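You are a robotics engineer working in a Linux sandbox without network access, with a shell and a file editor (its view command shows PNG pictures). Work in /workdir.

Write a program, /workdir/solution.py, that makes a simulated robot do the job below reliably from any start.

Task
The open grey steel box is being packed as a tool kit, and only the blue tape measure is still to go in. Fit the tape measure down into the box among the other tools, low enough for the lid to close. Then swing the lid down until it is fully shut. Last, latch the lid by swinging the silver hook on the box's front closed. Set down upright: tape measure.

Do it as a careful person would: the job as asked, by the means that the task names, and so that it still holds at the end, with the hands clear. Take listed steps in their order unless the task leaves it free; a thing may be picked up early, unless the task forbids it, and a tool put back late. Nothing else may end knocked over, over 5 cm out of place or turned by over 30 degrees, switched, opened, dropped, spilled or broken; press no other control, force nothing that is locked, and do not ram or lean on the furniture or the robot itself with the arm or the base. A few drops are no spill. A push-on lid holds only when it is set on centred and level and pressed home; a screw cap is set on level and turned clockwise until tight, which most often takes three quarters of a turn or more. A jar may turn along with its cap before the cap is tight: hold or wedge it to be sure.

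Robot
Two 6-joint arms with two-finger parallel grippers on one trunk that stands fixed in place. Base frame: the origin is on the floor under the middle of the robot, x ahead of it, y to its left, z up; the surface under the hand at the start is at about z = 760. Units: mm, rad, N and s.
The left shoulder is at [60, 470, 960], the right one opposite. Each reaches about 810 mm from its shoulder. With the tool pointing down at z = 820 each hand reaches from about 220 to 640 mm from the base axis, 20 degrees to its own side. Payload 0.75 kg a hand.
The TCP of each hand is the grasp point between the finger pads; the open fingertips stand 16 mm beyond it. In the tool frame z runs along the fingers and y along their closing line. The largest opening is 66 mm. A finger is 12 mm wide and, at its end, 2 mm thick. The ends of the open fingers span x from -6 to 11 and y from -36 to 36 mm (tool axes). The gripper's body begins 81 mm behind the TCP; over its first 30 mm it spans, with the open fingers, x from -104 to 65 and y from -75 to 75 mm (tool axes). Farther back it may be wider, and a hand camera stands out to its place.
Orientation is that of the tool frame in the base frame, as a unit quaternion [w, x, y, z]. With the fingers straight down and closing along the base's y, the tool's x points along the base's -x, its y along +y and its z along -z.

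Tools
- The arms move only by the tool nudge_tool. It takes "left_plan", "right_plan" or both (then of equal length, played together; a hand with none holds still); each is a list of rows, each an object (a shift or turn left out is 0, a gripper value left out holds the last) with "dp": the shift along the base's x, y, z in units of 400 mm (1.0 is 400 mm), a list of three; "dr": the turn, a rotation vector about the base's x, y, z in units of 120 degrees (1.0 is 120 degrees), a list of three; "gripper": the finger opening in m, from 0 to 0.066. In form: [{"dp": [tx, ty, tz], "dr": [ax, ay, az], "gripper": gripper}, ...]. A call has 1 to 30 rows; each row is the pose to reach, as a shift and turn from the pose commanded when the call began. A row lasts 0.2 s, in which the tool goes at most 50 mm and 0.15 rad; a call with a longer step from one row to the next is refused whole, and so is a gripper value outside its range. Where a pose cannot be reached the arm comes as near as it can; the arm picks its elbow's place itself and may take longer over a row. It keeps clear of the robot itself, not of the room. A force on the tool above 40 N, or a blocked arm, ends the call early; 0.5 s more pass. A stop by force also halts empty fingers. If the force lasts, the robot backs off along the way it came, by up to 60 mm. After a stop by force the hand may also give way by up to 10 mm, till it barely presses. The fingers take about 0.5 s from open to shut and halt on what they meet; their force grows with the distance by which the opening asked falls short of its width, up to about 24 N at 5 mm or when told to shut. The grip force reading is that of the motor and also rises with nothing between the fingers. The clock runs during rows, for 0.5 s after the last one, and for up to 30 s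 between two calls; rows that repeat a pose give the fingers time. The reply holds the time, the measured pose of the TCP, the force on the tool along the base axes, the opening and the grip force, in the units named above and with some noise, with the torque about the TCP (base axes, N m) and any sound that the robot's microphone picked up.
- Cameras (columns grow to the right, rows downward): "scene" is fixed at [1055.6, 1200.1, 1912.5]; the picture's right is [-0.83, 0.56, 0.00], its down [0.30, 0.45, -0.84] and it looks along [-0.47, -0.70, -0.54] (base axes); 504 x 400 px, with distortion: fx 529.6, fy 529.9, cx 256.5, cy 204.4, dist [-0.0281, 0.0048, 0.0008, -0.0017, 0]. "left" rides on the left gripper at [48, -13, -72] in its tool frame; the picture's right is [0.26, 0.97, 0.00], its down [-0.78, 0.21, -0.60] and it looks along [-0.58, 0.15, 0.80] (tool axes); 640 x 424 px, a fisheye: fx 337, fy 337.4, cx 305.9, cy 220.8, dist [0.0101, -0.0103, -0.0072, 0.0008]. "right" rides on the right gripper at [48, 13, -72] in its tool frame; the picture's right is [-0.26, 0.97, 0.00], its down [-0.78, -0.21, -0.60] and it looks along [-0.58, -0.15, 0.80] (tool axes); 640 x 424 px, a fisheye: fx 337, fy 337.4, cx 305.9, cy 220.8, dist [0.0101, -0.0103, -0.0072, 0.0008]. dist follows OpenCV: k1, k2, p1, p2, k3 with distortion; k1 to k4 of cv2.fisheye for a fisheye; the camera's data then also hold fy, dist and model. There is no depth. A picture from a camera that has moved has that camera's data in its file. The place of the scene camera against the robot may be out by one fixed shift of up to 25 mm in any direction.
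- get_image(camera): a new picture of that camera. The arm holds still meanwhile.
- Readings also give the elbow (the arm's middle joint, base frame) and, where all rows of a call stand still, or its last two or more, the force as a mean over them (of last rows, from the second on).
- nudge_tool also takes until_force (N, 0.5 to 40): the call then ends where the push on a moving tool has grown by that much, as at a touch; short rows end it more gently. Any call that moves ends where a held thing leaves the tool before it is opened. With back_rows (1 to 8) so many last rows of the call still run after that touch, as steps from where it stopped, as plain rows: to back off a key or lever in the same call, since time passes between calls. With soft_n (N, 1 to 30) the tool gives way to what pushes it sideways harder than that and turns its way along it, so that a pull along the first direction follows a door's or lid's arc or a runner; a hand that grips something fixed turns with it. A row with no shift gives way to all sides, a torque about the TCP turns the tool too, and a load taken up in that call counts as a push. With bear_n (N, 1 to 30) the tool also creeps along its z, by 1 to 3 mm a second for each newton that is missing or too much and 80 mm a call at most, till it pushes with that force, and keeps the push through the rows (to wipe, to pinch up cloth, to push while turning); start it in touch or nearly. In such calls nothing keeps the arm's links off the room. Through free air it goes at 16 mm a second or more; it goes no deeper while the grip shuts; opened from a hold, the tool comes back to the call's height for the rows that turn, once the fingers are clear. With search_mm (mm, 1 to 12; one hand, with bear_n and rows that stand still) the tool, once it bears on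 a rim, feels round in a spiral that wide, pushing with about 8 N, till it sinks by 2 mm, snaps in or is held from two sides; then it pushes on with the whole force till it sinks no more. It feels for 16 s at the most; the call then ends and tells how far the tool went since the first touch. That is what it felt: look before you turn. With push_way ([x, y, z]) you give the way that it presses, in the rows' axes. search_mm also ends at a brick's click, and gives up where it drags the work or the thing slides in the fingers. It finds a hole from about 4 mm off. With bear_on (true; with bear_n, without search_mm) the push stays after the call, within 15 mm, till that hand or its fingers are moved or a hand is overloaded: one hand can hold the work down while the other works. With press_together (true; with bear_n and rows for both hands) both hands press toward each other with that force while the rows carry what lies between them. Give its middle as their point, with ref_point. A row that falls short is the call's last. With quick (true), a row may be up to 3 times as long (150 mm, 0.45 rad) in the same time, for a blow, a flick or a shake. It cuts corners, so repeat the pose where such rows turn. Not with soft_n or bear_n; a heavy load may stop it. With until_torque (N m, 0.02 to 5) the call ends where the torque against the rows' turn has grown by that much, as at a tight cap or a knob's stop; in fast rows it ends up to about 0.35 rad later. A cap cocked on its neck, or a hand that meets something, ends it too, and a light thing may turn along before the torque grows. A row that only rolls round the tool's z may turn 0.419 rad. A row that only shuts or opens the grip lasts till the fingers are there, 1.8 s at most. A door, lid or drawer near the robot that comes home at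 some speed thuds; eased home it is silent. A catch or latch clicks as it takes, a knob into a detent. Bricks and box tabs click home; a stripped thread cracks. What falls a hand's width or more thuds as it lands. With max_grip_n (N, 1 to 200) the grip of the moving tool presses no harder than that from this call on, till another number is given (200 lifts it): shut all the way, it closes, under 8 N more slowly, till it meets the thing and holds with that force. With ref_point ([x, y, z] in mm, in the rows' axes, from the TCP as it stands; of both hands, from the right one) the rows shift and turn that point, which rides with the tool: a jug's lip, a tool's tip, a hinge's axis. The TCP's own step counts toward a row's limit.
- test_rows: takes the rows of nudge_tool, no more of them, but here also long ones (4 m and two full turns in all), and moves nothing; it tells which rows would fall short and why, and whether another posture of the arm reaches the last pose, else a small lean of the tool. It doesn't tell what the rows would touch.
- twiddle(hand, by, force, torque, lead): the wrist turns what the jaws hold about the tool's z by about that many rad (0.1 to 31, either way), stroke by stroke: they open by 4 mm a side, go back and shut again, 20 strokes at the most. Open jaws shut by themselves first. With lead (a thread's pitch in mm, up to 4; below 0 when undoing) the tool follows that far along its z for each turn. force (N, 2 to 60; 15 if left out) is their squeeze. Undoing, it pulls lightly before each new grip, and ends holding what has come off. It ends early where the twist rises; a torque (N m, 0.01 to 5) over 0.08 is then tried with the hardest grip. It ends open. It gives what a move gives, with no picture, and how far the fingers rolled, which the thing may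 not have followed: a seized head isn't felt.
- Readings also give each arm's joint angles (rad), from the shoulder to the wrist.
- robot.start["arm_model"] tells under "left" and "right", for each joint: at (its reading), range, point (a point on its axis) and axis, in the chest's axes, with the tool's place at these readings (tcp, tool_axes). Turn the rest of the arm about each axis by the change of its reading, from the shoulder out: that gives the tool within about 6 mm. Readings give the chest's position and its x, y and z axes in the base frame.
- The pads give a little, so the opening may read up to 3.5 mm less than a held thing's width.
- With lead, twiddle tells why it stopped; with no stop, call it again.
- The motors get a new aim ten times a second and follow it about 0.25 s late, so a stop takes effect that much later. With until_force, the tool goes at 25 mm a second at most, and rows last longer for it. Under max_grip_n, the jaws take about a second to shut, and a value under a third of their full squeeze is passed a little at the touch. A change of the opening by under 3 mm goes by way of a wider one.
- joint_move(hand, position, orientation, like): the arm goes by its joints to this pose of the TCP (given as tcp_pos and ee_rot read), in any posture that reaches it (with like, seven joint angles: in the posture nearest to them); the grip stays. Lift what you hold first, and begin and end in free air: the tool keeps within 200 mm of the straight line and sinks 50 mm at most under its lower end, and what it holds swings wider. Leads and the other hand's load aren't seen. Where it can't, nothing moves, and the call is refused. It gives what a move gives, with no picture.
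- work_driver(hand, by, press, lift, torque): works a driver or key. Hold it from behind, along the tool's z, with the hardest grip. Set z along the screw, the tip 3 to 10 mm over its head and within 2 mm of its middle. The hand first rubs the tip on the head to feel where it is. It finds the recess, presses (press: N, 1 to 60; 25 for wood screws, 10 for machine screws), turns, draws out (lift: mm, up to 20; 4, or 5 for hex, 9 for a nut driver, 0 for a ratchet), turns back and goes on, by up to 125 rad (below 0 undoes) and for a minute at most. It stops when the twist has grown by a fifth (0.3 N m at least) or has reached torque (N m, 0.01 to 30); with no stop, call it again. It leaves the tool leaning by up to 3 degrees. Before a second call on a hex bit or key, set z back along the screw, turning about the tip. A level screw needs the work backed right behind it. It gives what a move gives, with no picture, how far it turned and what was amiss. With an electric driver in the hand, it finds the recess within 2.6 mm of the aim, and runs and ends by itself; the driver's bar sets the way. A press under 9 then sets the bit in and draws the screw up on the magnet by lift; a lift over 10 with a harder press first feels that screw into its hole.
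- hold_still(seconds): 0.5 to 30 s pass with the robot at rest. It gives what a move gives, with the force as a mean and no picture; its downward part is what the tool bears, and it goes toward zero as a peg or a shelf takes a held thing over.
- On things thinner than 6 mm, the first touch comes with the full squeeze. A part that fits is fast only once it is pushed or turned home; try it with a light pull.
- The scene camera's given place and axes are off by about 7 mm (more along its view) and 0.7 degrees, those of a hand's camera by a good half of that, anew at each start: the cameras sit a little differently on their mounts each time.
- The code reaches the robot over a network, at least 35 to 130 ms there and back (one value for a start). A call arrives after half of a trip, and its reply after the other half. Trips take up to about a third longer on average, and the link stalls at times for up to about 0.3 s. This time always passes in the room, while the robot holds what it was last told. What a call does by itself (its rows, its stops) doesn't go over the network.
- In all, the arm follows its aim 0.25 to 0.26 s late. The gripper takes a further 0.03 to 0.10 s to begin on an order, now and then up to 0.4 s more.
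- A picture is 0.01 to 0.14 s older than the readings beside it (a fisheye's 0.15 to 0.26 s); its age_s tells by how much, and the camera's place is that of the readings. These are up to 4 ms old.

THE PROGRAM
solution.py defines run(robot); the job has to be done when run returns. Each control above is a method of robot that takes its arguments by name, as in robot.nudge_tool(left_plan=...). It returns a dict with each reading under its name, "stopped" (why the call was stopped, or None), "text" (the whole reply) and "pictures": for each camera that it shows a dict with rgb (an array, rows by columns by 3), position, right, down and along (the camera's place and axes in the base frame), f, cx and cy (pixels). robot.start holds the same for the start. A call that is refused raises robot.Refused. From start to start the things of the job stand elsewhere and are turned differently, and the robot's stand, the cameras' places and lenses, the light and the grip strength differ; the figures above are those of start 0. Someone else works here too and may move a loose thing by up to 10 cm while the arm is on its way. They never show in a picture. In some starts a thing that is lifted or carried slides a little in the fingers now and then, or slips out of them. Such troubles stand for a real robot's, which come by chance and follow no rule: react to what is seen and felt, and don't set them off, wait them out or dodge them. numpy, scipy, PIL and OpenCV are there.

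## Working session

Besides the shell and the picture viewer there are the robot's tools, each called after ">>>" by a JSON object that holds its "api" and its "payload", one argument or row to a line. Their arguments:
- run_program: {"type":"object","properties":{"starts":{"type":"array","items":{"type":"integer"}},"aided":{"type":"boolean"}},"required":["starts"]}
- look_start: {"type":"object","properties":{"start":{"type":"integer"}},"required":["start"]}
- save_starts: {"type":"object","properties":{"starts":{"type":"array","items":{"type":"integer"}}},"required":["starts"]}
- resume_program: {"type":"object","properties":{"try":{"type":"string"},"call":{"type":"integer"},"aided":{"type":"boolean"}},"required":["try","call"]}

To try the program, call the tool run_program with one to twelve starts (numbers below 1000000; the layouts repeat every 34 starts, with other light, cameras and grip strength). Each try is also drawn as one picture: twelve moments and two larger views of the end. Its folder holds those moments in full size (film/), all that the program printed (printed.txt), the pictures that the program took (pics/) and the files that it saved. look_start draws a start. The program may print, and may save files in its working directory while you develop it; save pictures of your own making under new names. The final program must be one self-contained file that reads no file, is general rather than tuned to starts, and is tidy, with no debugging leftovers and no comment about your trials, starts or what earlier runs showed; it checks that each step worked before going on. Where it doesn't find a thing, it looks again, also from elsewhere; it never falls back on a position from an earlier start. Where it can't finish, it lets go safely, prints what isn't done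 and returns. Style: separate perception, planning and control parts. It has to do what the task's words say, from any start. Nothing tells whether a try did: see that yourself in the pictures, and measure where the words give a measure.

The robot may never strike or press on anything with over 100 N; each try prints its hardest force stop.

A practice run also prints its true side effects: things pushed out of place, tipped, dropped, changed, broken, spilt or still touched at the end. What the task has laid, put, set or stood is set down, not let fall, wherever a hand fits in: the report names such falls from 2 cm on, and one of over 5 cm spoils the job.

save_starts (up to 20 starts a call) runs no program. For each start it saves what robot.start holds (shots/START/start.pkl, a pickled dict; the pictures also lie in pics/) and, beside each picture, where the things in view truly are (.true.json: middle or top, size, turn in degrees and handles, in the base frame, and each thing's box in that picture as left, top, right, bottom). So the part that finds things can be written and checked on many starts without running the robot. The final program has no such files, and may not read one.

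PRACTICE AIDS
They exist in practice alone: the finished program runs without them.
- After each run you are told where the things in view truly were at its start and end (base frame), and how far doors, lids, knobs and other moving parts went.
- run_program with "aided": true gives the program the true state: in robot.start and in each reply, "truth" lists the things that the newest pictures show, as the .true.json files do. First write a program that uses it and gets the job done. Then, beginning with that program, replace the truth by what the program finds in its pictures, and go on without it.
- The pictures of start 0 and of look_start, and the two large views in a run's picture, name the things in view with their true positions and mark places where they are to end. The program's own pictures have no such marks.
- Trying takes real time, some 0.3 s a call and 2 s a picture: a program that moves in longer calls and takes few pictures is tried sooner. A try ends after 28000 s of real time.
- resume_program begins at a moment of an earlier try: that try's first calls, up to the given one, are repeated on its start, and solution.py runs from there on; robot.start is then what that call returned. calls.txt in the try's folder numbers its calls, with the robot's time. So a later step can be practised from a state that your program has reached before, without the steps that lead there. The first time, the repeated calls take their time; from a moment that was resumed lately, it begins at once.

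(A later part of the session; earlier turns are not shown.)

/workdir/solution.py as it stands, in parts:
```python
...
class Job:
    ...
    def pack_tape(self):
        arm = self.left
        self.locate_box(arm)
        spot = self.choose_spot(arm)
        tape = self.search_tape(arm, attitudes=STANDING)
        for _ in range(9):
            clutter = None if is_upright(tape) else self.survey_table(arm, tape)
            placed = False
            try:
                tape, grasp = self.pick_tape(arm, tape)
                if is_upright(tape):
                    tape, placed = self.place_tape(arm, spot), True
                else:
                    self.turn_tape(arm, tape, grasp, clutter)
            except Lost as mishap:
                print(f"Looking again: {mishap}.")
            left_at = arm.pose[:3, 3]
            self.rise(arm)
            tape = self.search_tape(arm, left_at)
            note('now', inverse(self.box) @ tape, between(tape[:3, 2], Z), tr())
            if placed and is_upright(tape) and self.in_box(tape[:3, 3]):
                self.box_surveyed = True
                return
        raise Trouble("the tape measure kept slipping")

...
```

```bash
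cd /workdir; cat runs/032_start6/notes.txt | cut -c1-220 | sed -n 150,230p; cat src/40_planning*
```

```text
199: sight 0.68 261 [327.6 -97.5 759.7 1.2] [0.0 -0.0 0.0 -0.5 -2.0 5.0]
199: grasp merit 5.93 (66, 11, False, 8)
202: sight 0 0 [327.6 -97.5 759.7 1.2] [0.0 -0.0 0.0 -0.5 -2.0 5.0]
202: track [339.4 227.9 777.6 -91.2] 0.53
206: sight 0 0 [327.6 -97.5 759.7 1.2] [0.0 -0.0 0.0 -0.5 -2.0 5.0]
206: track [337.9 226.1 777.4 -91.3] 0.50
210: at grasp [-1.0 1.7 0.3 0.3 0.0 0.1]
214: track [-43.8 -0.6 16.7 -89.8] 0.46
214: held [-10.7 0.8 11.9] 81.75 65.40
215: clearing [343.6 241.2 759.7]
215: set down merit 35.88 False
  [216] time_s: 453.6 stopped in row 1 (left hand): the held thing left the tool; the commanded pose is now the measured one
Looking again: the tape measure slipped out of the fingers.
220: sight 0.73 294 [328.7 -93.5 761.1 1.2] [0.0 0.0 0.0 -0.8 -1.5 5.3]
220: find_tape [317.5 246.7 777.6 -68.3] 89.99 0.51
220: now [-4.0 340.4 16.5 -69.5] 90.00  box [322.0, -96.0]  lid 105.0 hook 70.0
222: sight 0.69 267 [327.4 -95.6 760.0 1.2] [0.0 0.0 0.0 -0.6 -1.9 4.7]
222: grasp merit 5.72 (66, 11, False, 8)
225: sight 0.86 8 [327.4 -95.6 760.0 1.2] [0.0 0.0 0.0 -0.6 -1.9 4.7]
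225: track [319.8 247.1 777.9 -71.1] 0.54
229: sight 0 0 [327.4 -95.6 760.0 1.2] [0.0 0.0 0.0 -0.6 -1.9 4.7]
229: track [318.7 244.8 777.6 -71.5] 0.48
233: at grasp [-0.1 0.0 -0.1 0.2 -0.0 -0.4]
237: track [-43.8 -0.5 17.6 -90.0] 0.47
237: held [-10.6 0.9 12.9] 81.95 65.50
238: clearing [343.3 243.1 760.0]
238: set down merit 37.56 False
240: sight 0 0 [327.4 -95.6 760.0 1.2] [0.0 0.0 0.0 -0.6 -1.9 4.7]
240: track [-45.8 -0.5 25.0 -89.9] 0.48
240: held [-13.7 1.0 15.6] 73.64 64.10
240: set down merit 37.04 False
242: creep [-0.6 0.7 -3.3 0.4 -0.0 0.0]
243: creep [-1.7 -0.9 -6.0 -0.1 0.4 0.2]
244: creep [1.9 -0.8 -7.8 -0.1 -0.5 -0.2]
245: creep [1.4 -1.1 -8.6 -0.1 -0.3 -0.6]
246: creep [1.2 0.0 -8.6 -0.0 -0.3 0.2]
247: creep [1.2 0.0 -8.7 -0.0 -0.3 0.2]
248: down [43.3 364.2 18.0 -40.6] 89.72
254: sight 0.74 289 [327.6 -94.5 759.9 1.2] [0.0 -0.0 0.0 -0.7 -1.2 5.5]
254: find_tape [361.3 271.2 776.6 -35.8] 90.04 0.52
254: now [41.4 364.9 16.6 -37.0] 90.00  box [322.0, -96.0]  lid 105.0 hook 70.0


# ----------------------------------------------------------------------------
# Planning
# ----------------------------------------------------------------------------

DOWN = np.diag([-1.0, 1, -1])
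GRIP_HEIGHT = 52
RELEASE_OPENING = 40
WEDGE_HEIGHT, WEDGE_WAY = 41, 11
MOST_LEAN = 50
FORK_RADIUS, FORK_OPENING, FORK_SLOPE = 165, 36, 25
FORK_POSTURE = np.array([0.2, 0.7, 1.2, 1.6, 1.4, 1.4])
PUSH_POSTURE = np.array([1.2, 0.2, 2.0, -1.0, 0.8, 2.0])
OWN_BODY = [Block(np.eye(4), (-300, -600, 0), (178, 600, 840)), Block(np.eye(4), (-70, -70, 0), (70, 70, 1700)),
            Block(np.eye(4), (-20, 390, 0), (140, 550, 1000)), Block(np.eye(4), (-20, -550, 0), (140, -390, 1000))]


def obstacles(box, lid_angle):
    return [block._replace(frame=box @ block.frame) for block in box_blocks(lid_angle)] + OWN_BODY


def clearance(poses, body, blocks):
    points = np.vstack([place(T, body) for T in poses])
    return min(block.distance(points).min() for block in blocks)


def backed(T, distance):
    """A tool pose drawn back along its fingers."""
    return shifted(T, -distance * T[:3, 2])


def leaned(arm, T, pivot=None, axis=None):
    """The pose itself, or else its least lean about a pivot, that the arm reaches."""
    pivot = T[:3, 3] if pivot is None else pivot
    axis = np.cross(T[:3, 3] - arm.shoulder, Z) if axis is None else axis
    for lean in sorted(range(-36, 37, 3), key=abs):
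        candidate = hinged(axis, pivot, lean) @ T
        if arm.joints_for(candidate, arm.posture_for(candidate)) is not None:
            return candidate
    raise Trouble(f"a pose is out of the {arm.side} arm's reach")


def along_box(arm, box):
    """Fingers down and closing across the box, the camera looking along it from the arm's side."""
    return box[:3, :3] @ turn(Z, -90 * arm.sign) @ DOWN


def vantage(arm, point, rotation, distance):
    """A pose from which the camera sees a point at this distance, just ahead of the fingertips."""
    sight = arm.mount[:3, 3] + distance * unit((-0.3, 0.08 * arm.sign, 1))
    return leaned(arm, pose(rotation, point - rotation @ sight), point)


def plan_route(arm, goal, blocks):
    """Joint angles to pass on the way to a goal: none if that is clear, else raised ones."""
    body = arm.body()
    ends = clearance([arm.pose, arm.pose_at(goal)], body, blocks)
    best = (-np.inf, None)
    for first, second in ((0, 0), (0.2, 0), (0, 0.2), (0.2, 0.2), (0.45, 0), (0, 0.45), (0.45, 0.45)):
        stops = [q - lift * np.eye(6)[1] for q, lift in ((arm.q, first), (goal, second)) if lift] + [goal]
        path = np.vstack([np.linspace(a, b, 16) for a, b in zip([arm.q] + stops, stops)])
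        room = clearance([arm.pose_at(q) for q in path], body, blocks)
        if room > min(30, ends - 3):
            return stops
        best = max(best, (room, stops), key=lambda entry: entry[0])
    if best[0] < 5:
        raise Trouble(f"there is no clear way for the {arm.side} arm")
    return best[1]


def plan_spot(arm, box, clutter):
    """The clearest place on the box's floor that leaves room for the hand, and its clutter."""
    front = BOX_X - WALL - finger_points(RELEASE_OPENING)[:, 1].max() - 6
    side, back = (BOX_Y - WALL, BOX_X) - PALM[:, :2].max(0) - 8
    spots = lattice((-front, -side, FLOOR), (back, side, FLOOR), 2)
    foot = lattice((-TAPE_WIDTH / 2, -TAPE_LENGTH / 2, 0), (TAPE_WIDTH / 2, TAPE_LENGTH / 2, 0), 8)
    under = clutter(spots[:, None] + foot)
    reach = np.linalg.norm(place(box, spots) - arm.shoulder, axis=1)
    best = np.argmin(under.max(1) + under.mean(1) + 0.002 * reach + 0.005 * np.maximum(reach - 590, 0))
    return spots[best], under[best].mean()


def plan_clearing(box, clutter, tape, standing):
    """A free place on the table, by a short and free way; a tape measure laid on its side needs more room."""
    spots = lattice((-60, 280, 0), (60, 620, 0), 10)
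    start = place(inverse(box) @ tape, TAPE_HUB)
    ring = np.array([turn(Z, angle) @ X for angle in range(0, 360, 20)])
    under, beside = (clutter(spots[:, None] + np.vstack([radius * ring for radius in radii]))
                     for radii in ((0, 25, 50), (70, 100, 130)))
    cost = 2 * under.max(1) + beside.mean(1) + 0.3 * clutter(np.linspace(start, spots, 20)).max(0)
    cost += 0.001 * np.linalg.norm(spots - start, axis=1) + 0.006 * (not standing) * np.maximum(400 - spots[:, 1], 0)
    return place(box, spots[cost.argmin()])


class Grasp(NamedTuple):
    """The hand's pose in the tape measure's frame, its opening before, and how far it first slides down the case."""
    grip: np.ndarray
    opening: float
    slide: float = 0

    def entry(self, tape):
        return tape @ shifted(self.grip, self.slide * Z)

    def held(self):
        """The tape measure's pose in the tool frame once the fingers have squared it between them."""
        held = inverse(self.grip)
        across = held[:3, 0 if self.slide else 1]
        rotation = toward(across, np.sign(across[1]) * Y) @ held[:3, :3]
        return pose(rotation, place(held, TAPE_HUB) * (1, 0, 1) - rotation @ TAPE_HUB)

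    def stands_it_up(self):
        """Whether a lean of the hand brings the tape measure so near to upright that it settles on its foot."""
        return between(self.grip[:3, 2], -Z) - MOST_LEAN < (13 if self.slide else 30)


def side_grasps(tape):
    """Grasps across the flat sides, each with its cost."""
    spins = [spin for spin in range(-180, 180, 15) if between(turn(Y, spin) @ Z, tape[2, :3]) < MOST_LEAN]
    for spin, flip, lean in product([0] if is_upright(tape) else spins, (0, 180), (0, -8, 8, -16, 16, -24, 24)):
        centred = pose(turn(X, lean) @ turn(Z, flip) @ DOWN, GRIP_HEIGHT * Z)
        for aside, along, opening in product((0, -3, 3, -6, 6), (0, -8, 8), (FULL_OPENING, 58, 51, 45)):
            grip = hinged(Y, TAPE_HUB, spin) @ shifted(centred, (along, aside, 0))
            yield 0.17 * abs(lean) + 0.1 * abs(aside) + 0.1 * abs(along), Grasp(grip, opening)


def wedge_grasps(tape):
    """Grasps of a lying tape measure: it is longer than the opening, so its round top is wedged between the tips."""
    upper = np.sign(tape[2, 1])
    for slope, flip in product(range(50, 101, 4), (90, 270)):
        rotation = turn(X, -upper * slope) @ turn(Z, flip) @ DOWN
        tip = min((rotation @ (x, 0, 16) for x in (-3, 8)), key=lambda corner: corner[2])
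        if between(rotation @ Z, -tape[2, :3]) < MOST_LEAN:
            yield -5, Grasp(pose(rotation, (0, -4 * upper, WEDGE_HEIGHT) - tip), FULL_OPENING, WEDGE_WAY)


def plan_grasp(arm, tape, blocks):
    """The grasp with most room; for a fallen tape measure, one that can stand it up if there is any."""
    options = []
    for cost, grasp in wedge_grasps(tape) if abs(tape[2, 1]) > 0.75 else side_grasps(tape):
        T = grasp.entry(tape)
        cost += 0.5 * abs(arm.posture_for(T)[5])
        if not is_upright(tape):
            cost += 0.03 * between(T[:3, 2], -Z) + 3 * (not grasp.stands_it_up())
        options.append((cost, grasp))
    best = (-8, None)
    for cost, grasp in sorted(options, key=lambda option: option[0]):
        merit = (5 if grasp.slide else 12) - cost
        fingers, approach = finger_points(grasp.opening), [backed(grasp.entry(tape), way) for way in (0, 15, 40, 90)]
        whole = approach + [tape @ grasp.grip]
        for poses, body, things, room in ((approach, fingers, [Case(tape)], 1), (whole, fingers, blocks, 0),
                                          (whole, PALM, blocks, 0)):
            if merit > best[0]:
                gap = clearance(poses, body, things) + room
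                merit = min(merit, gap - cost) if gap > -2 else -np.inf
        if merit > best[0] and all(arm.joints_for(T, arm.posture_for(T)) is not None for T in whole[::2]):
            best = (merit, grasp)
    note('grasp merit', best[0], best[1] and (best[1].opening, best[1].slide, best[1].stands_it_up(), round(between(best[1].entry(tape)[:3, 2], -Z))))
    if best[1] is None:
        raise Trouble("there is no room for the fingers around the tape measure")
    return best[1]


def plan_set_down(arm, point, standing, blocks):
    """The hand's pose that sets the held tape measure down at a point: on its foot, or else toward its side."""
    held = arm.held[:3, :3]
    up = held[:, 2] if standing else min(held[:, 1], -held[:, 1], key=lambda side: side[2])
    leaning = toward(DOWN @ up, Z, MOST_LEAN if standing else 42) @ DOWN
    best = (-np.inf, None)
    for yaw in range(0, 360, 10):
        rotation = turn(Z, yaw) @ leaning
        T = pose(rotation, point + hub_height(rotation @ held) * Z - rotation @ place(arm.held, TAPE_HUB))
        poses = [T, shifted(T, 80 * Z), backed(T, 70)]
        postures = [arm.joints_for(U, arm.posture_for(U)) for U in poses]
        if all(q is not None for q in postures):
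            merit = min(clearance(poses, PALM, blocks), 40) - 4 * np.abs(postures[0] - arm.q).max()
            if not standing:
                merit -= 25 * abs(rotation @ held[:, 2] @ unit((point - arm.shoulder) * (1, 1, 0)))
            best = max(best, (merit, T), key=lambda option: option[0])
    note('set down merit', best[0], standing)
    if best[0] < -10:
        raise Trouble("there is no room to set the tape measure down")
    return best[1]


def hold_over(arm, box, foot):
    """The hand's pose that holds the tape measure along the box, its foot at a point of the box's frame."""
    tape = box @ pose(turn(Z, 90), foot)
    if tape[:3, 0] @ along_box(arm, box) @ arm.held[:3, 0] < 0:
        tape = tape @ pose(turn(Z, 180))
    return leaned(arm, tape @ inverse(arm.held), axis=box[:3, 0])


def fork_pose(box, angle, depth, opening, pitch=0):
    """The left hand astride the lid's left side: its lower finger `depth` under it, sloping down by `pitch`."""
    rotation = turn(X, pitch) @ axes(-Y, -X)
    edge = np.array([LID_HINGE[0] - FORK_RADIUS, BOX_Y, LID_LOW])
    return box @ lid_frame(angle) @ pose(rotation, edge - rotation @ (0, opening / 2, 16 - depth))


def hook_push(box, rotation, entry, overshoot):
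    """Poses that set the lower fingertip under the hook's tab, lift it and carry it over to the pin."""
    track = [(-36, entry), (-35.5, 90), (-34, 100), (-31, 110), (-25, 119), (-18, 124), (-13 + overshoot, 127)]
    return [box @ pose(rotation, (-116, y, z) - rotation @ (2.5, -FULL_OPENING / 2, 16)) for y, z in track]


def plan_push(arm, box):
    """The right hand's turn (in the box's frame) whose pad faces upward most, and how low it enters."""
    fingers, blocks, options = finger_points(FULL_OPENING), box_blocks(0), []
    for bearing, pitch, roll in product(range(25, 66, 5), range(35, 66, 5), (0, -5, -10, -15)):
        rotation = axes(turn(Z, bearing) @ turn(Y, pitch) @ X, -X) @ turn(Z, roll)
        poses = hook_push(np.eye(4), rotation, 74, 5)[::3]
        room = min(clearance(poses, fingers, blocks), clearance(poses, PALM, blocks) - 8, 10)
        slope = np.degrees(np.arctan2(rotation[2, 1], rotation[1, 1]))
        for entry in (74, 78, 82):
            above = min(clearance(hook_push(box, rotation, entry, 5)[:1], np.vstack([fingers, PALM]), OWN_BODY), 13)
            if room > 4 and above > -3:
                options.append((slope + 2 * (room + above) - entry, rotation, entry))
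    best = (-np.inf, None, None)
    for merit, rotation, entry in sorted(options, key=lambda option: -option[0]):
        if merit > best[0]:
            poses = hook_push(box, rotation, entry, 5)[::3]
            postures = [arm.joints_for(T, PUSH_POSTURE) for T in [backed(poses[0], 130), *poses]]
            if all(q is not None for q in postures):
                merit -= 80 * max(max(0.45 - q[4], 0) + max(q[5] - 2.6, 0) for q in postures)
                best = max(best, (merit, rotation, entry), key=lambda option: option[0])
    if best[1] is None:
        raise Trouble("there is no room for the hand at the hook")
    return best[1:]
```

```bash
cd /workdir; cat src/00_head* src/50_control*; ls runs/032_start6; ls runs/032_start6/pics | head -80
```

```text
"""Packs the tape measure into the steel box, shuts the lid and closes the hook.

The arms' readings are some degrees off, so each step is steered by the hand's own camera: wire models of the
box, the tape measure and the fingers are fitted to its pictures, and the hand is placed relative to them.

Parts: geometry, perception, planning, control, and the job that joins them.
"""



# ----------------------------------------------------------------------------
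# Control
# ----------------------------------------------------------------------------

FAST, STEADY, GENTLE, SLOW = 42, 25, 12, 8  # mm per row


class Arm:
    """One arm and its camera. Its poses are the readings, corrected by what the camera has shown."""

    def __init__(self, robot, side):
        self.robot, self.side = robot, side
        self.sign = 1 if side == "left" else -1
        start = robot.start
        chest = pose(np.transpose(start["chest axes"]), start["chest position"])
        self.chain = Kinematics(start["arm_model"][side], chest)
        self.shoulder = self.chain.points[1]
        self.error = np.zeros(6)
        self.lead = np.zeros(6)
        self.sag = np.zeros(6)
        self.seen_box = False
        self._note(start)
        self.home = self.q
        self.mount = calibrate_mount(start["pictures"][side], self.read, self.opening)
        self.held = None
        self.asked = FULL_OPENING
        self.trail = []

    def _note(self, reply):
        w, x, y, z = reply[f"{self.side}_ee_rot"]
        self.read = pose(Rotation.from_quat([x, y, z, w]).as_matrix(), reply[f"{self.side}_tcp_pos"])
        angles = np.array(reply[f"{self.side}_joint angles"])[self.chain.used]
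        self.q = self.chain.solve(self.read, angles)[0]
        self.opening = reply[f"{self.side}_grip_width"]

    @property
    def pose(self):
        return offset(self.read, self.error)

    def pose_at(self, q):
        return offset(self.chain.forward(q)[0], self.error)

    def posture_for(self, target):
        """Rough joint angles for a pose with the fingers pointing down."""
        way = target[:3, 3] - self.shoulder
        bearing = np.arctan2(way[1], way[0])
        roll = (np.arctan2(-target[1, 0], -target[0, 0]) - bearing + np.pi) % (2 * np.pi) - np.pi
        return np.array([-bearing * self.sign, 0.2, 1.7, 0, 1.2, roll * self.sign])

    def joints_for(self, target, seed=None):
        """Joint angles for a pose, clear of the limits, of full stretch and of a straight wrist, or None."""
        q, miss = self.chain.solve(offset(target, -self.error), self.q if seed is None else seed, margin=0.03)
        return q if miss < 0.5 and q[2] > 0.6 and q[4] > 0.15 else None

    def look(self):
        view = View(self.robot.get_image(camera=self.side)["pictures"][self.side], self.pose @ self.mount)
        for hull in finger_hulls(self.opening):
            view.ignore(place(self.pose, hull))
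        return view

    def body(self):
        """Points of the hand and of what it holds, in the tool frame."""
        load = [] if self.held is None else [place(self.held, TAPE_BULK)]
        return np.vstack([PALM, finger_points(self.opening), *load])

    def grip(self, opening):
        self._note(self.robot.nudge_tool(**{f"{self.side}_plan": [{"gripper": opening / 1000}] * 2}))
        self.asked = opening
        self.trail.append((self.q, opening))

    def holds(self):
        return self.held is not None and self.opening > TAPE_WIDTH - 8

    def mark(self):
        """Note this as the safe place to go back to."""
        self.trail = [(self.q, self.asked)]

    def retrace(self):
        """Undo the moves and grips made since the mark, the last one first."""
        for opening, steps in groupby(self.trail[::-1], key=lambda step: step[1]):
            self.grip(opening)
            self.run([q for q, _ in steps])
        self.mark()

    def _friction(self, q):
        """The angle by which each joint's command has to lead before the joint moves."""
        reach = np.linalg.norm((self.chain.forward(q)[0][:3, 3] - self.shoulder)[:2])
        return np.radians([0.16, 0.25 + 0.0022 * reach, 0.52, 0.28, 0.28, 0.15])

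    def _commands(self, path):
        """Joint commands that lead a path by the friction, in steps that a row allows."""
        q, lead = self.q, self.lead
        commands = [q + lead]
        for goal in path:
            way = np.sign(goal - q) * (np.abs(goal - q) > 3e-4)
            lead = lead + way * np.maximum(0.8 * self._friction(goal) - way * (lead - self.sag), 0)
            for command in ([q + lead] if len(commands) == 1 else []) + [goal + lead]:
                step = difference(self.chain.forward(command)[0], self.chain.forward(commands[-1])[0])
                commands += list(np.linspace(commands[-1], command, rows_for(step, 46) + 1)[1:])
            q = goal
        return commands

    def run(self, path):
        """Follow joint angles."""
        before, commands = self.q, self._commands(path)
        for first in range(0, len(commands) - 1, 30):
            begin, *poses = (self.chain.forward(q)[0] for q in commands[first:first + 31])
            rows = [{"dp": (d[:3] / 400).tolist(), "dr": (d[3:] / np.radians(120)).tolist()}
                    for d in (difference(T, begin) for T in poses)]
            reply = self.robot.nudge_tool(**{f"{self.side}_plan": rows})
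            self._note(reply)
            if reply["stopped"]:
                self.lead = np.zeros(6)
                self.trail += [(q, self.asked) for q in path[:np.linalg.norm(path - self.q, axis=1).argmin()]]
                if "left the tool" in reply["stopped"]:
                    raise Lost("the tape measure slipped out of the fingers")
                raise Trouble(f"the {self.side} arm was stopped: {reply['stopped']}")
        self.trail += [(q, self.asked) for q in path]
        self.lead = commands[-1] - self.q
        friction, way = self._friction(self.q), np.sign(self.q - before)
        slid = (np.abs(self.q - before) > 0.004) & (way * (path[-1] - [before, *path][-2]) > 0)
        self.sag = np.where(slid, self.lead - way * friction,
                            np.clip(self.sag, self.lead - friction, self.lead + friction))

    def follow(self, targets, pace=STEADY):
        """Go through poses on straight lines."""
        T, q, path = self.pose, self.q, []
        for target in targets:
            step = difference(target, T)
            count = rows_for(step, pace)
            for k in range(1, count + 1):
                q, miss = self.chain.solve(offset(offset(T, step * k / count), -self.error), q, margin=0.02)
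                if miss > 8:
                    raise Trouble(f"a pose is out of the {self.side} arm's reach")
                path.append(q)
            T = target
        self.run(path)

    def swing(self, goal, pace=FAST):
        """Go to joint angles through free air."""
        poses = [self.chain.forward(q)[0] for q in np.linspace(self.q, goal, 9)]
        count = max(rows_for(8 * difference(b, a), pace) for a, b in zip(poses, poses[1:]))
        self.run(np.linspace(self.q, goal, count + 1)[1:])

    def settle(self, target, tolerance=1.2):
        """Take out what friction has left of the way to a pose in free air."""
        for _ in range(3):
            if apart(target, self.pose) < tolerance:
                break
            self.follow([target], SLOW)

    def creep(self, way, limit, step=2.5):
        """Go on in small steps until the tool stays behind, and ease off; tells whether that came within the limit."""
        start, stalls, sag = self.pose, 0, self.sag
        while stalls < 2:
            gone = difference(self.pose, start)[:3] @ way
            if gone > limit:
                return False
            self.follow([shifted(start, way * (gone + step))], SLOW)
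            progress = difference(self.pose, start)[:3] @ way - gone
            stalls = stalls + 1 if progress < 0.3 * step else 0
            sag = self.sag if progress > 0.7 * step else sag
            note('creep', difference(self.pose, start))
        self.sag = sag
        self.follow([shifted(self.pose, -0.6 * way)], SLOW)
        return True


def rows_for(step, pace):
    return int(max(np.linalg.norm(step[:3]), 330 * np.linalg.norm(step[3:])) / pace) + 1
calls.txt
film
film.png
log.pkl
notes.txt
pics
printed.txt
solution.py
000_left.json
000_left.png
000_right.json
000_right.png
000_scene.json
000_scene.png
001_scene.json
001_scene.png
004_scene.json
004_scene.png
005_left.json
005_left.png
008_left.json
008_left.png
012_left.json
012_left.png
017_left.json
017_left.png
024_left.json
024_left.png
032_left.json
032_left.png
035_left.json
035_left.png
039_left.json
039_left.png
044_left.json
044_left.png
053_left.json
053_left.png
057_left.json
057_left.png
076_left.json
076_left.png
079_left.json
079_left.png
083_left.json
083_left.png
087_left.json
087_left.png
094_left.json
094_left.png
096_left.json
096_left.png
105_left.json
105_left.png
109_left.json
109_left.png
126_left.json
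126_left.png
129_left.json
129_left.png
132_left.json
132_left.png
137_left.json
137_left.png
143_left.json
143_left.png
149_left.json
149_left.png
162_left.json
162_left.png
166_left.json
166_left.png
170_left.json
170_left.png
175_left.json
175_left.png
180_left.json
180_left.png
183_left.json
183_left.png
186_left.json
186_left.png
190_left.json
190_left.png
199_left.json
199_left.png
205_left.json
205_left.png
```

```bash
cd /workdir; cat dev/st.py; for r in 023 028 030 031; do python3 dev/st.py $r | cut -c1-260; done
```

```text
import pickle,sys,glob,numpy as np
for r in sorted(glob.glob('/workdir/runs/%s*'%sys.argv[1]),key=lambda r:(r.split('_')[0],int(r.split('start')[1]))):
    N=open(r+'/notes.txt').read().split('\n'); d=pickle.load(open(r+'/log.pkl','rb')); out=[]; last=None; held=False; p0=None
    for e in d['log']:
        rep=e['rep']
        if e['kind']=='pic':
            t=rep.get('truth') or []; t=t['things'] if isinstance(t,dict) else t; t={x['name']:x for x in t}
            if 'tape measure' in t:
                c=np.array(t['tape measure']['centre'])
                if not held and (last is None or np.abs(c-last).max()>5): out.append('T%s'%c.astype(int).tolist()); last=c
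        elif 'left_plan' in e['kw']:
            w=rep['left_grip_width']
            if not held and 25<w<35 and rep['left_grip_force']>10: held=True; t0=rep['time_s']
            elif held and w<25: held=False; last=None; out.append('SLIP(%.1fs z%d%s)'%(rep['time_s']-t0,rep['left_tcp_pos'][2]-812,' thud' if 'thud' in rep['text'] else ''))
            elif held and w>36: held=False; out.append('set(%.0fs)'%(rep['time_s']-t0))
    H=[round(float(l.split(']')[0].split()[-1])) for l in N if ': held' in l]
    print(r.split('/')[-1],*out,'held',H,[l[:70] for l in N if l.startswith(('FAIL','Stopped','Traceback'))] or '')
023_start66 T[268, 290, 793] set(28s) T[329, 107, 797] held [18, 19, 19, 19] 
023_start67 T[263, 147, 793] set(29s) T[327, 11, 797] held [20, 20, 20, 20] 
023_start68 T[352, 261, 793] set(29s) T[379, 108, 797] held [22, 22, 22, 21] 
023_start69 T[386, 187, 793] set(29s) T[322, 37, 797] held [19, 19, 19, 19] 
028_start75 T[298, 374, 793] SLIP(4.3s z134) T[296, 370, 793] set(31s) T[379, 57, 797] held [20, 20, 20, 20, 20] 
028_start76 T[256, 344, 793] set(30s) T[320, 128, 797] held [19, 18, 18, 18] 
028_start77 T[261, 427, 793] set(28s) T[279, 55, 797] held [19, 19, 19, 19] 
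028_start78 T[346, 311, 793] set(29s) T[352, 130, 797] held [19, 19, 19, 19] 
028_start79 T[255, 228, 793] set(29s) T[328, 54, 797] held [18, 18, 18, 21] 
028_start81 T[229, 280, 793] set(33s) T[320, 35, 797] held [19, 19, 17, 18] 
028_start83 T[353, 222, 793] set(28s) T[362, 47, 797] held [19, 21, 21, 23] 
028_start84 T[275, 349, 793] SLIP(5.0s z152) T[257, 361, 776] T[264, 368, 788] T[410, 531, 853] T[412, 530, 776] T[409, 533, 786] T[419, 489, 776] T[416, 492, 787] T[400, 308, 868] T[399, 309, 793] set(37s) T[330, 110, 797] held [20, 11, 13, 16, 15, 18, 21, 23
028_start85 T[390, 275, 793] SLIP(5.0s z155) T[252, 401, 794] SLIP(4.3s z79) T[269, 381, 794] set(26s) T[387, 302, 793] SLIP(4.2s z150) T[383, 306, 793] set(31s) T[330, 109, 797] held [20, 22, 20, 20, 20, 20, 23, 24, 24] 
028_start86 T[289, 285, 793] set(30s) T[370, 105, 797] held [19, 20, 20, 19] 
028_start88 T[367, 292, 793] set(31s) T[331, 110, 797] held [20, 20, 20, 20] 
028_start89 T[334, 234, 793] set(34s) T[331, 62, 797] held [20, 21, 21, 20] 
030_start90 T[313, 151, 793] set(33s) T[327, 1, 797] held [19, 19, 18, 18] 
030_start91 T[413, 345, 793] set(32s) T[344, 155, 797] held [20, 20, 21, 21] 
030_start92 T[308, 168, 793] set(37s) T[356, -35, 797] held [20, 20, 20, 20] 
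030_start93 T[410, 176, 793] set(30s) T[269, -22, 797] held [18, 18, 17, 18] 
030_start94 T[493, 205, 793] set(40s) T[332, -8, 797] held [19, 20, 20, 20] 
030_start95 T[472, 302, 793] set(30s) T[358, 49, 797] held [21, 21, 20, 20] 
030_start96 T[284, 396, 793] set(26s) T[288, 172, 797] held [18, 18, 18, 18] 
030_start97 T[256, 171, 793] set(30s) T[326, 8, 797] held [20, 20, 20, 20] 
030_start98 T[281, 257, 793] set(30s) T[294, -33, 797] held [20, 20, 20, 19] 
030_start99 T[289, 160, 793] set(27s) T[331, 4, 797] held [18, 18, 18, 17] 
030_start100 T[268, 290, 793] set(29s) T[331, 94, 797] held [18, 18, 18, 19] 
030_start101 T[263, 147, 793] set(32s) T[329, -3, 797] held [16, 16, 16, 15] 
031_start0 T[352, 261, 793] set(28s) T[377, 107, 797] held [20, 19, 18, 18] 
031_start5 T[269, 131, 793] set(31s) T[330, 19, 797] held [16, 17, 17, 16] 
031_start12 T[359, 296, 793] SLIP(4.2s z120) T[356, 299, 793] SLIP(4.2s z136) T[354, 301, 793] set(28s) T[328, 105, 797] held [20, 23, 21, 22, 22, 21] 
031_start14 T[330, 145, 793] set(34s) T[349, -35, 797] held [18, 18, 19, 18] 
031_start19 T[308, 354, 793] set(30s) T[358, 67, 797] held [18, 22, 23, 23] 
031_start28 T[284, 396, 793] set(28s) T[288, 178, 797] held [18, 18, 19, 19] 
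031_start52 T[289, 285, 793] SLIP(4.3s z144) T[283, 282, 793] set(33s) T[374, 101, 797] held [20, 20, 21, 20, 20] 
031_start60 T[493, 205, 793] set(39s) T[335, -7, 797] held [19, 21, 22, 22] 
031_start61 T[472, 302, 793] set(28s) T[355, 42, 797] held [19, 27, 28, 29] 
031_start75 T[298, 374, 793] set(29s) T[379, 58, 797] held [20, 28, 32, 33] 
031_start84 T[275, 349, 793] set(30s) T[327, 105, 797] held [20, 29, 31, 31] 
031_start85 T[390, 275, 793] set(33s) T[328, 113, 797] held [22, 22, 21, 21] 
```

```bash
cd /workdir; ls runs | tr '\n' ' '; echo; grep -l "left the tool" runs/*/notes.txt | tr '\n' ' '; cat src/25_models* | head -120
```

```text
002_start1 004_start0 005_start0 006_start0 007_start1 007_start2 007_start3 007_start4 008_start12 009_start19 010_start0 011_start0 012_start0 013_start0 014_start0 015_start0 016_start0 016_start25 016_start28 016_start5 017_start0 017_start1 017_start14 017_start2 017_start25 017_start28 017_start5 017_start6 018_start37 018_start38 018_start41 018_start42 018_start43 018_start44 018_start45 018_start46 018_start47 018_start49 018_start50 018_start51 019_start52 019_start54 019_start55 019_start56 019_start57 019_start58 019_start60 019_start61 019_start62 019_start63 019_start64 019_start65 020_start52 021_start52 022_start1 022_start12 022_start14 022_start19 022_start2 022_start3 022_start37 022_start38 022_start4 022_start41 022_start5 022_start6 023_start66 023_start67 023_start68 023_start69 024_start12 024_start19 024_start2 024_start3 024_start5 024_start6 026_start14 026_start5 027_start19 027_start25 027_start28 027_start37 027_start41 027_start6 028_start75 028_start76 028_start77 028_start78 028_start79 028_start81 028_start83 028_start84 028_start85 028_start86 028_start88 028_start89 029_start2 029_start25 029_start28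 030_start100 030_start101 030_start90 030_start91 030_start92 030_start93 030_start94 030_start95 030_start96 030_start97 030_start98 030_start99 031_start0 031_start12 031_start14 031_start19 031_start28 031_start5 031_start52 031_start60 031_start61 031_start75 031_start84 031_start85 032_start0 032_start2 032_start3 032_start5 032_start6 
runs/016_start0/notes.txt runs/017_start0/notes.txt runs/017_start28/notes.txt runs/019_start52/notes.txt runs/019_start60/notes.txt runs/019_start61/notes.txt runs/024_start12/notes.txt runs/024_start19/notes.txt runs/024_start5/notes.txt runs/026_start14/notes.txt runs/026_start5/notes.txt runs/028_start75/notes.txt runs/028_start84/notes.txt runs/028_start85/notes.txt runs/031_start12/notes.txt runs/031_start52/notes.txt runs/032_start6/notes.txt 

# ----------------------------------------------------------------------------
# Shapes of the things
#
# The box's frame stands in the middle of its footprint, x toward the hinge and z up.
# ----------------------------------------------------------------------------

TABLE = 760
BOX_X, BOX_Y, RIM, WALL, FLOOR = 100, 195, 122, 3, 4
LID_LOW, LID_TOP, LID_OPEN = 124, 147, 105
LID_HINGE = np.array([102.0, 0, 124])
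HOOK_PIVOT = np.array([-105.0, 0, 95])
HOOK_OPEN = 70
TAPE_LENGTH, TAPE_WIDTH, TAPE_HEIGHT = 72, 32, 67
TOOL_HEIGHT = 18
FULL_OPENING = 66


def lid_frame(angle):
    return hinged(Y, LID_HINGE, angle)


def hook_frame(angle):
    return hinged(X, HOOK_PIVOT, angle)


def loop(corners):
    return [Edge(corners[k - 1], corners[k]) for k in range(len(corners))]


def rectangle(x, y, z):
    return loop([(-x, -y, z), (-x, y, z), (x, y, z), (x, -y, z)])


def uprights(x, y, low, high):
    return [Edge((a, b, low), (a, b, high)) for a in (-x, x) for b in (-y, y)]


def rim_edges(z):
    """A sheet's cut edge shows as a bright band from outside and as one edge from inside."""
    edges = []
    for outer, inner, out in zip(rectangle(BOX_X, BOX_Y, z), rectangle(BOX_X - WALL, BOX_Y - WALL, z), (-Y, -X, Y, X)):
        edges += [outer._replace(bright=-out, facing=out), inner._replace(bright=out, facing=out),
                  outer._replace(facing=-out)]
    return edges


def tray(frame, low, high, plate):
    """Four walls between two heights, and a plate between two others."""
    x, y = BOX_X, BOX_Y
    return [Block(frame, (-x, -y, low), (WALL - x, y, high)), Block(frame, (x - WALL, -y, low), (x, y, high)),
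            Block(frame, (-x, -y, low), (x, WALL - y, high)), Block(frame, (-x, y - WALL, low), (x, y, high)),
            Block(frame, (-x, -y, plate[0]), (x, y, plate[1]))]


def box_blocks(lid_angle):
    lid = lid_frame(lid_angle)
    return (tray(np.eye(4), 0, RIM, (-5, FLOOR)) + tray(lid, LID_LOW, LID_TOP, (LID_TOP - WALL, LID_TOP))
            + [Block(lid, (-117, 61, 138.7), (-BOX_X, 131, 142.5))])


def body_edges():
    label = loop([(-BOX_X, y, z) for y, z in ((55.3, 47), (166.2, 47), (166.2, 81.2), (55.3, 81.2))])
    return (rectangle(BOX_X, BOX_Y, 0) + uprights(BOX_X, BOX_Y, 0, RIM) + rim_edges(RIM) + label
            + rectangle(BOX_X - WALL, BOX_Y - WALL, FLOOR) + uprights(BOX_X - WALL, BOX_Y - WALL, FLOOR, RIM))


def lid_edges(angle):
    edges = rim_edges(LID_LOW) + rectangle(BOX_X, BOX_Y, LID_TOP) + uprights(BOX_X, BOX_Y, LID_LOW, LID_TOP)
    for z in (138.7, 142.5):
        edges += loop([(-BOX_X, 61, z), (-117, 61, z), (-117, 131, z), (-BOX_X, 131, z)])[1:]
    return [edge.moved(lid_frame(angle)) for edge in edges]


def hook_tab(angle):
    return Block(hook_frame(angle), (-124, -13, 116), (-107.5, -8.5, 137))


def hook_edges(angle):
    plate = loop([(-107.5, y, z) for y, z in ((6, 88), (-14.5, 88), (-14, 144), (6.5, 144), (6.5, 138),
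                                              (-8, 138), (-8, 101), (6, 101))])
    tab = loop([(-124, y, z) for y, z in ((-13, 116), (-13, 137), (-8.5, 137), (-8.5, 116))])
    tab += [Edge(edge.a, np.add(edge.a, 16 * X)) for edge in tab]
    return [edge.moved(hook_frame(angle)) for edge in plate + tab]


def box_model(lid_angle, hook_angle=None):
    edges, blocks = body_edges() + lid_edges(lid_angle), box_blocks(lid_angle)
    if hook_angle is None:
        return Wireframe(edges, blocks)
    return Wireframe(edges, blocks + [hook_tab(hook_angle)], details=hook_edges(hook_angle))


def finger_model(opening):
    """The fingers' edges that a hand's camera sees, in the tool frame."""
    ends = np.array([[(7.7, 0.2, 16), (-2, 0.2, 16.3)], [(7.6, 3, 16), (18.7, 25.7, -38)],
                     [(-2, 0.2, 16.3), (-10.9, 2.6, -9.1)], [(-10.9, 2.6, -9.1), (-18.3, 4.6, -30.2)],
                     [(1.6, 2.1, -1.4), (10.3, 6.3, -45.2)], [(1.6, 2.1, -1.4), (-10.4, 5.2, -35.1)]])
    ends = ends + Y * opening / 2
    return Wireframe([Edge(*pair) for side in (1, -1) for pair in ends * (1, side, 1)], spacing=1.5)


def finger_hulls(opening):
    """The corners of each finger, in the tool frame."""
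    slices = ((16, -3, 8, 0, 3), (-38, -20, 19, 4, 26), (-48, -20, 30, 4, 29), (-81, -20, 26, 0, 29))
    corners = np.array([(x, y + opening / 2, z) for z, x0, x1, y0, y1 in slices for x in (x0, x1) for y in (y0, y1)])
    return [corners, corners * (1, -1, 1)]


# The tape measure's frame stands in the middle of its foot, x toward the button's end.
TAPE_HUB = np.array([-1.4, 0, 33.5])
BUTTON_WAY = turn(Y, -49.5) @ X


def tape_profile():
    """The corners of the case's outline, and the outward normal of the side that ends at each."""
    angles = np.arange(0, 201, 10)
    radii = np.interp(angles, range(0, 201, 40), (35.5, 35.4, 32, 31.1, 31.8, 36.4))
    corners = np.array([(-35.6, 0, 3), (-32.6, 0, 0), (33.6, 0, 0), (35.6, 0, 3), (35.6, 0, 20)]
```

```bash
cd /workdir; sed -i 's/        for _ in range(9):/        for _ in range(20):/' src/60_task*; grep -n "range(20)" src/60_task*; cat dev/final.sh; bash dev/final.sh; wc -l solution.py; grep -n "note(\|truth\|pickle\|open(" solution.py
```

```text
238:        for _ in range(20):
#!/bin/bash
cd /workdir
cat src/*.py | grep -v -E '^\s*note\(' > solution.py
python3 - <<'PY'
import ast,re,collections
s=open('/workdir/solution.py').read(); t=ast.parse(s)
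print(len(s.split('\n')),'lines')
for k,l in enumerate(s.split('\n'),1):
    if len(l)>120: print('long',k,len(l),l.strip()[:50])
W=collections.Counter(re.findall(r'[A-Za-z_]\w*',s))
names={n.name for n in ast.walk(t) if isinstance(n,(ast.FunctionDef,ast.ClassDef))}|{n.id for n in ast.walk(t) if isinstance(n,ast.Name)}|{n.attr for n in ast.walk(t) if isinstance(n,ast.Attribute) and isinstance(n.ctx,ast.Store)}
import builtins
print('once:',sorted(n for n in names if W[n]==1 and not hasattr(builtins,n)))
for f in ast.walk(t):
    if isinstance(f,ast.FunctionDef):
        st={n.id for n in ast.walk(f) if isinstance(n,ast.Name) and isinstance(n.ctx,ast.Store)}|{a.arg for a in f.args.args}
        ld={n.id for n in ast.walk(f) if isinstance(n,ast.Name) and isinstance(n.ctx,ast.Load)}
        if st-ld-{'_','self'}: print('unused in',f.name,st-ld-{'_','self'})
        top={n.name for n in t.body if isinstance(n,(ast.FunctionDef,ast.ClassDef))}
        if st&top: print('shadow in',f.name,st&top)
print(re.findall(r'.*\b(?:note\(|tr\(|truth|open\().*',s))
PY
1493 lines
once: []
[]
1492 solution.py
1003:        self._note(start)
1010:    def _note(self, reply):
1048:        self._note(self.robot.nudge_tool(**{f"{self.side}_plan": [{"gripper": opening / 1000}] * 2}))
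1092:            self._note(reply)
```

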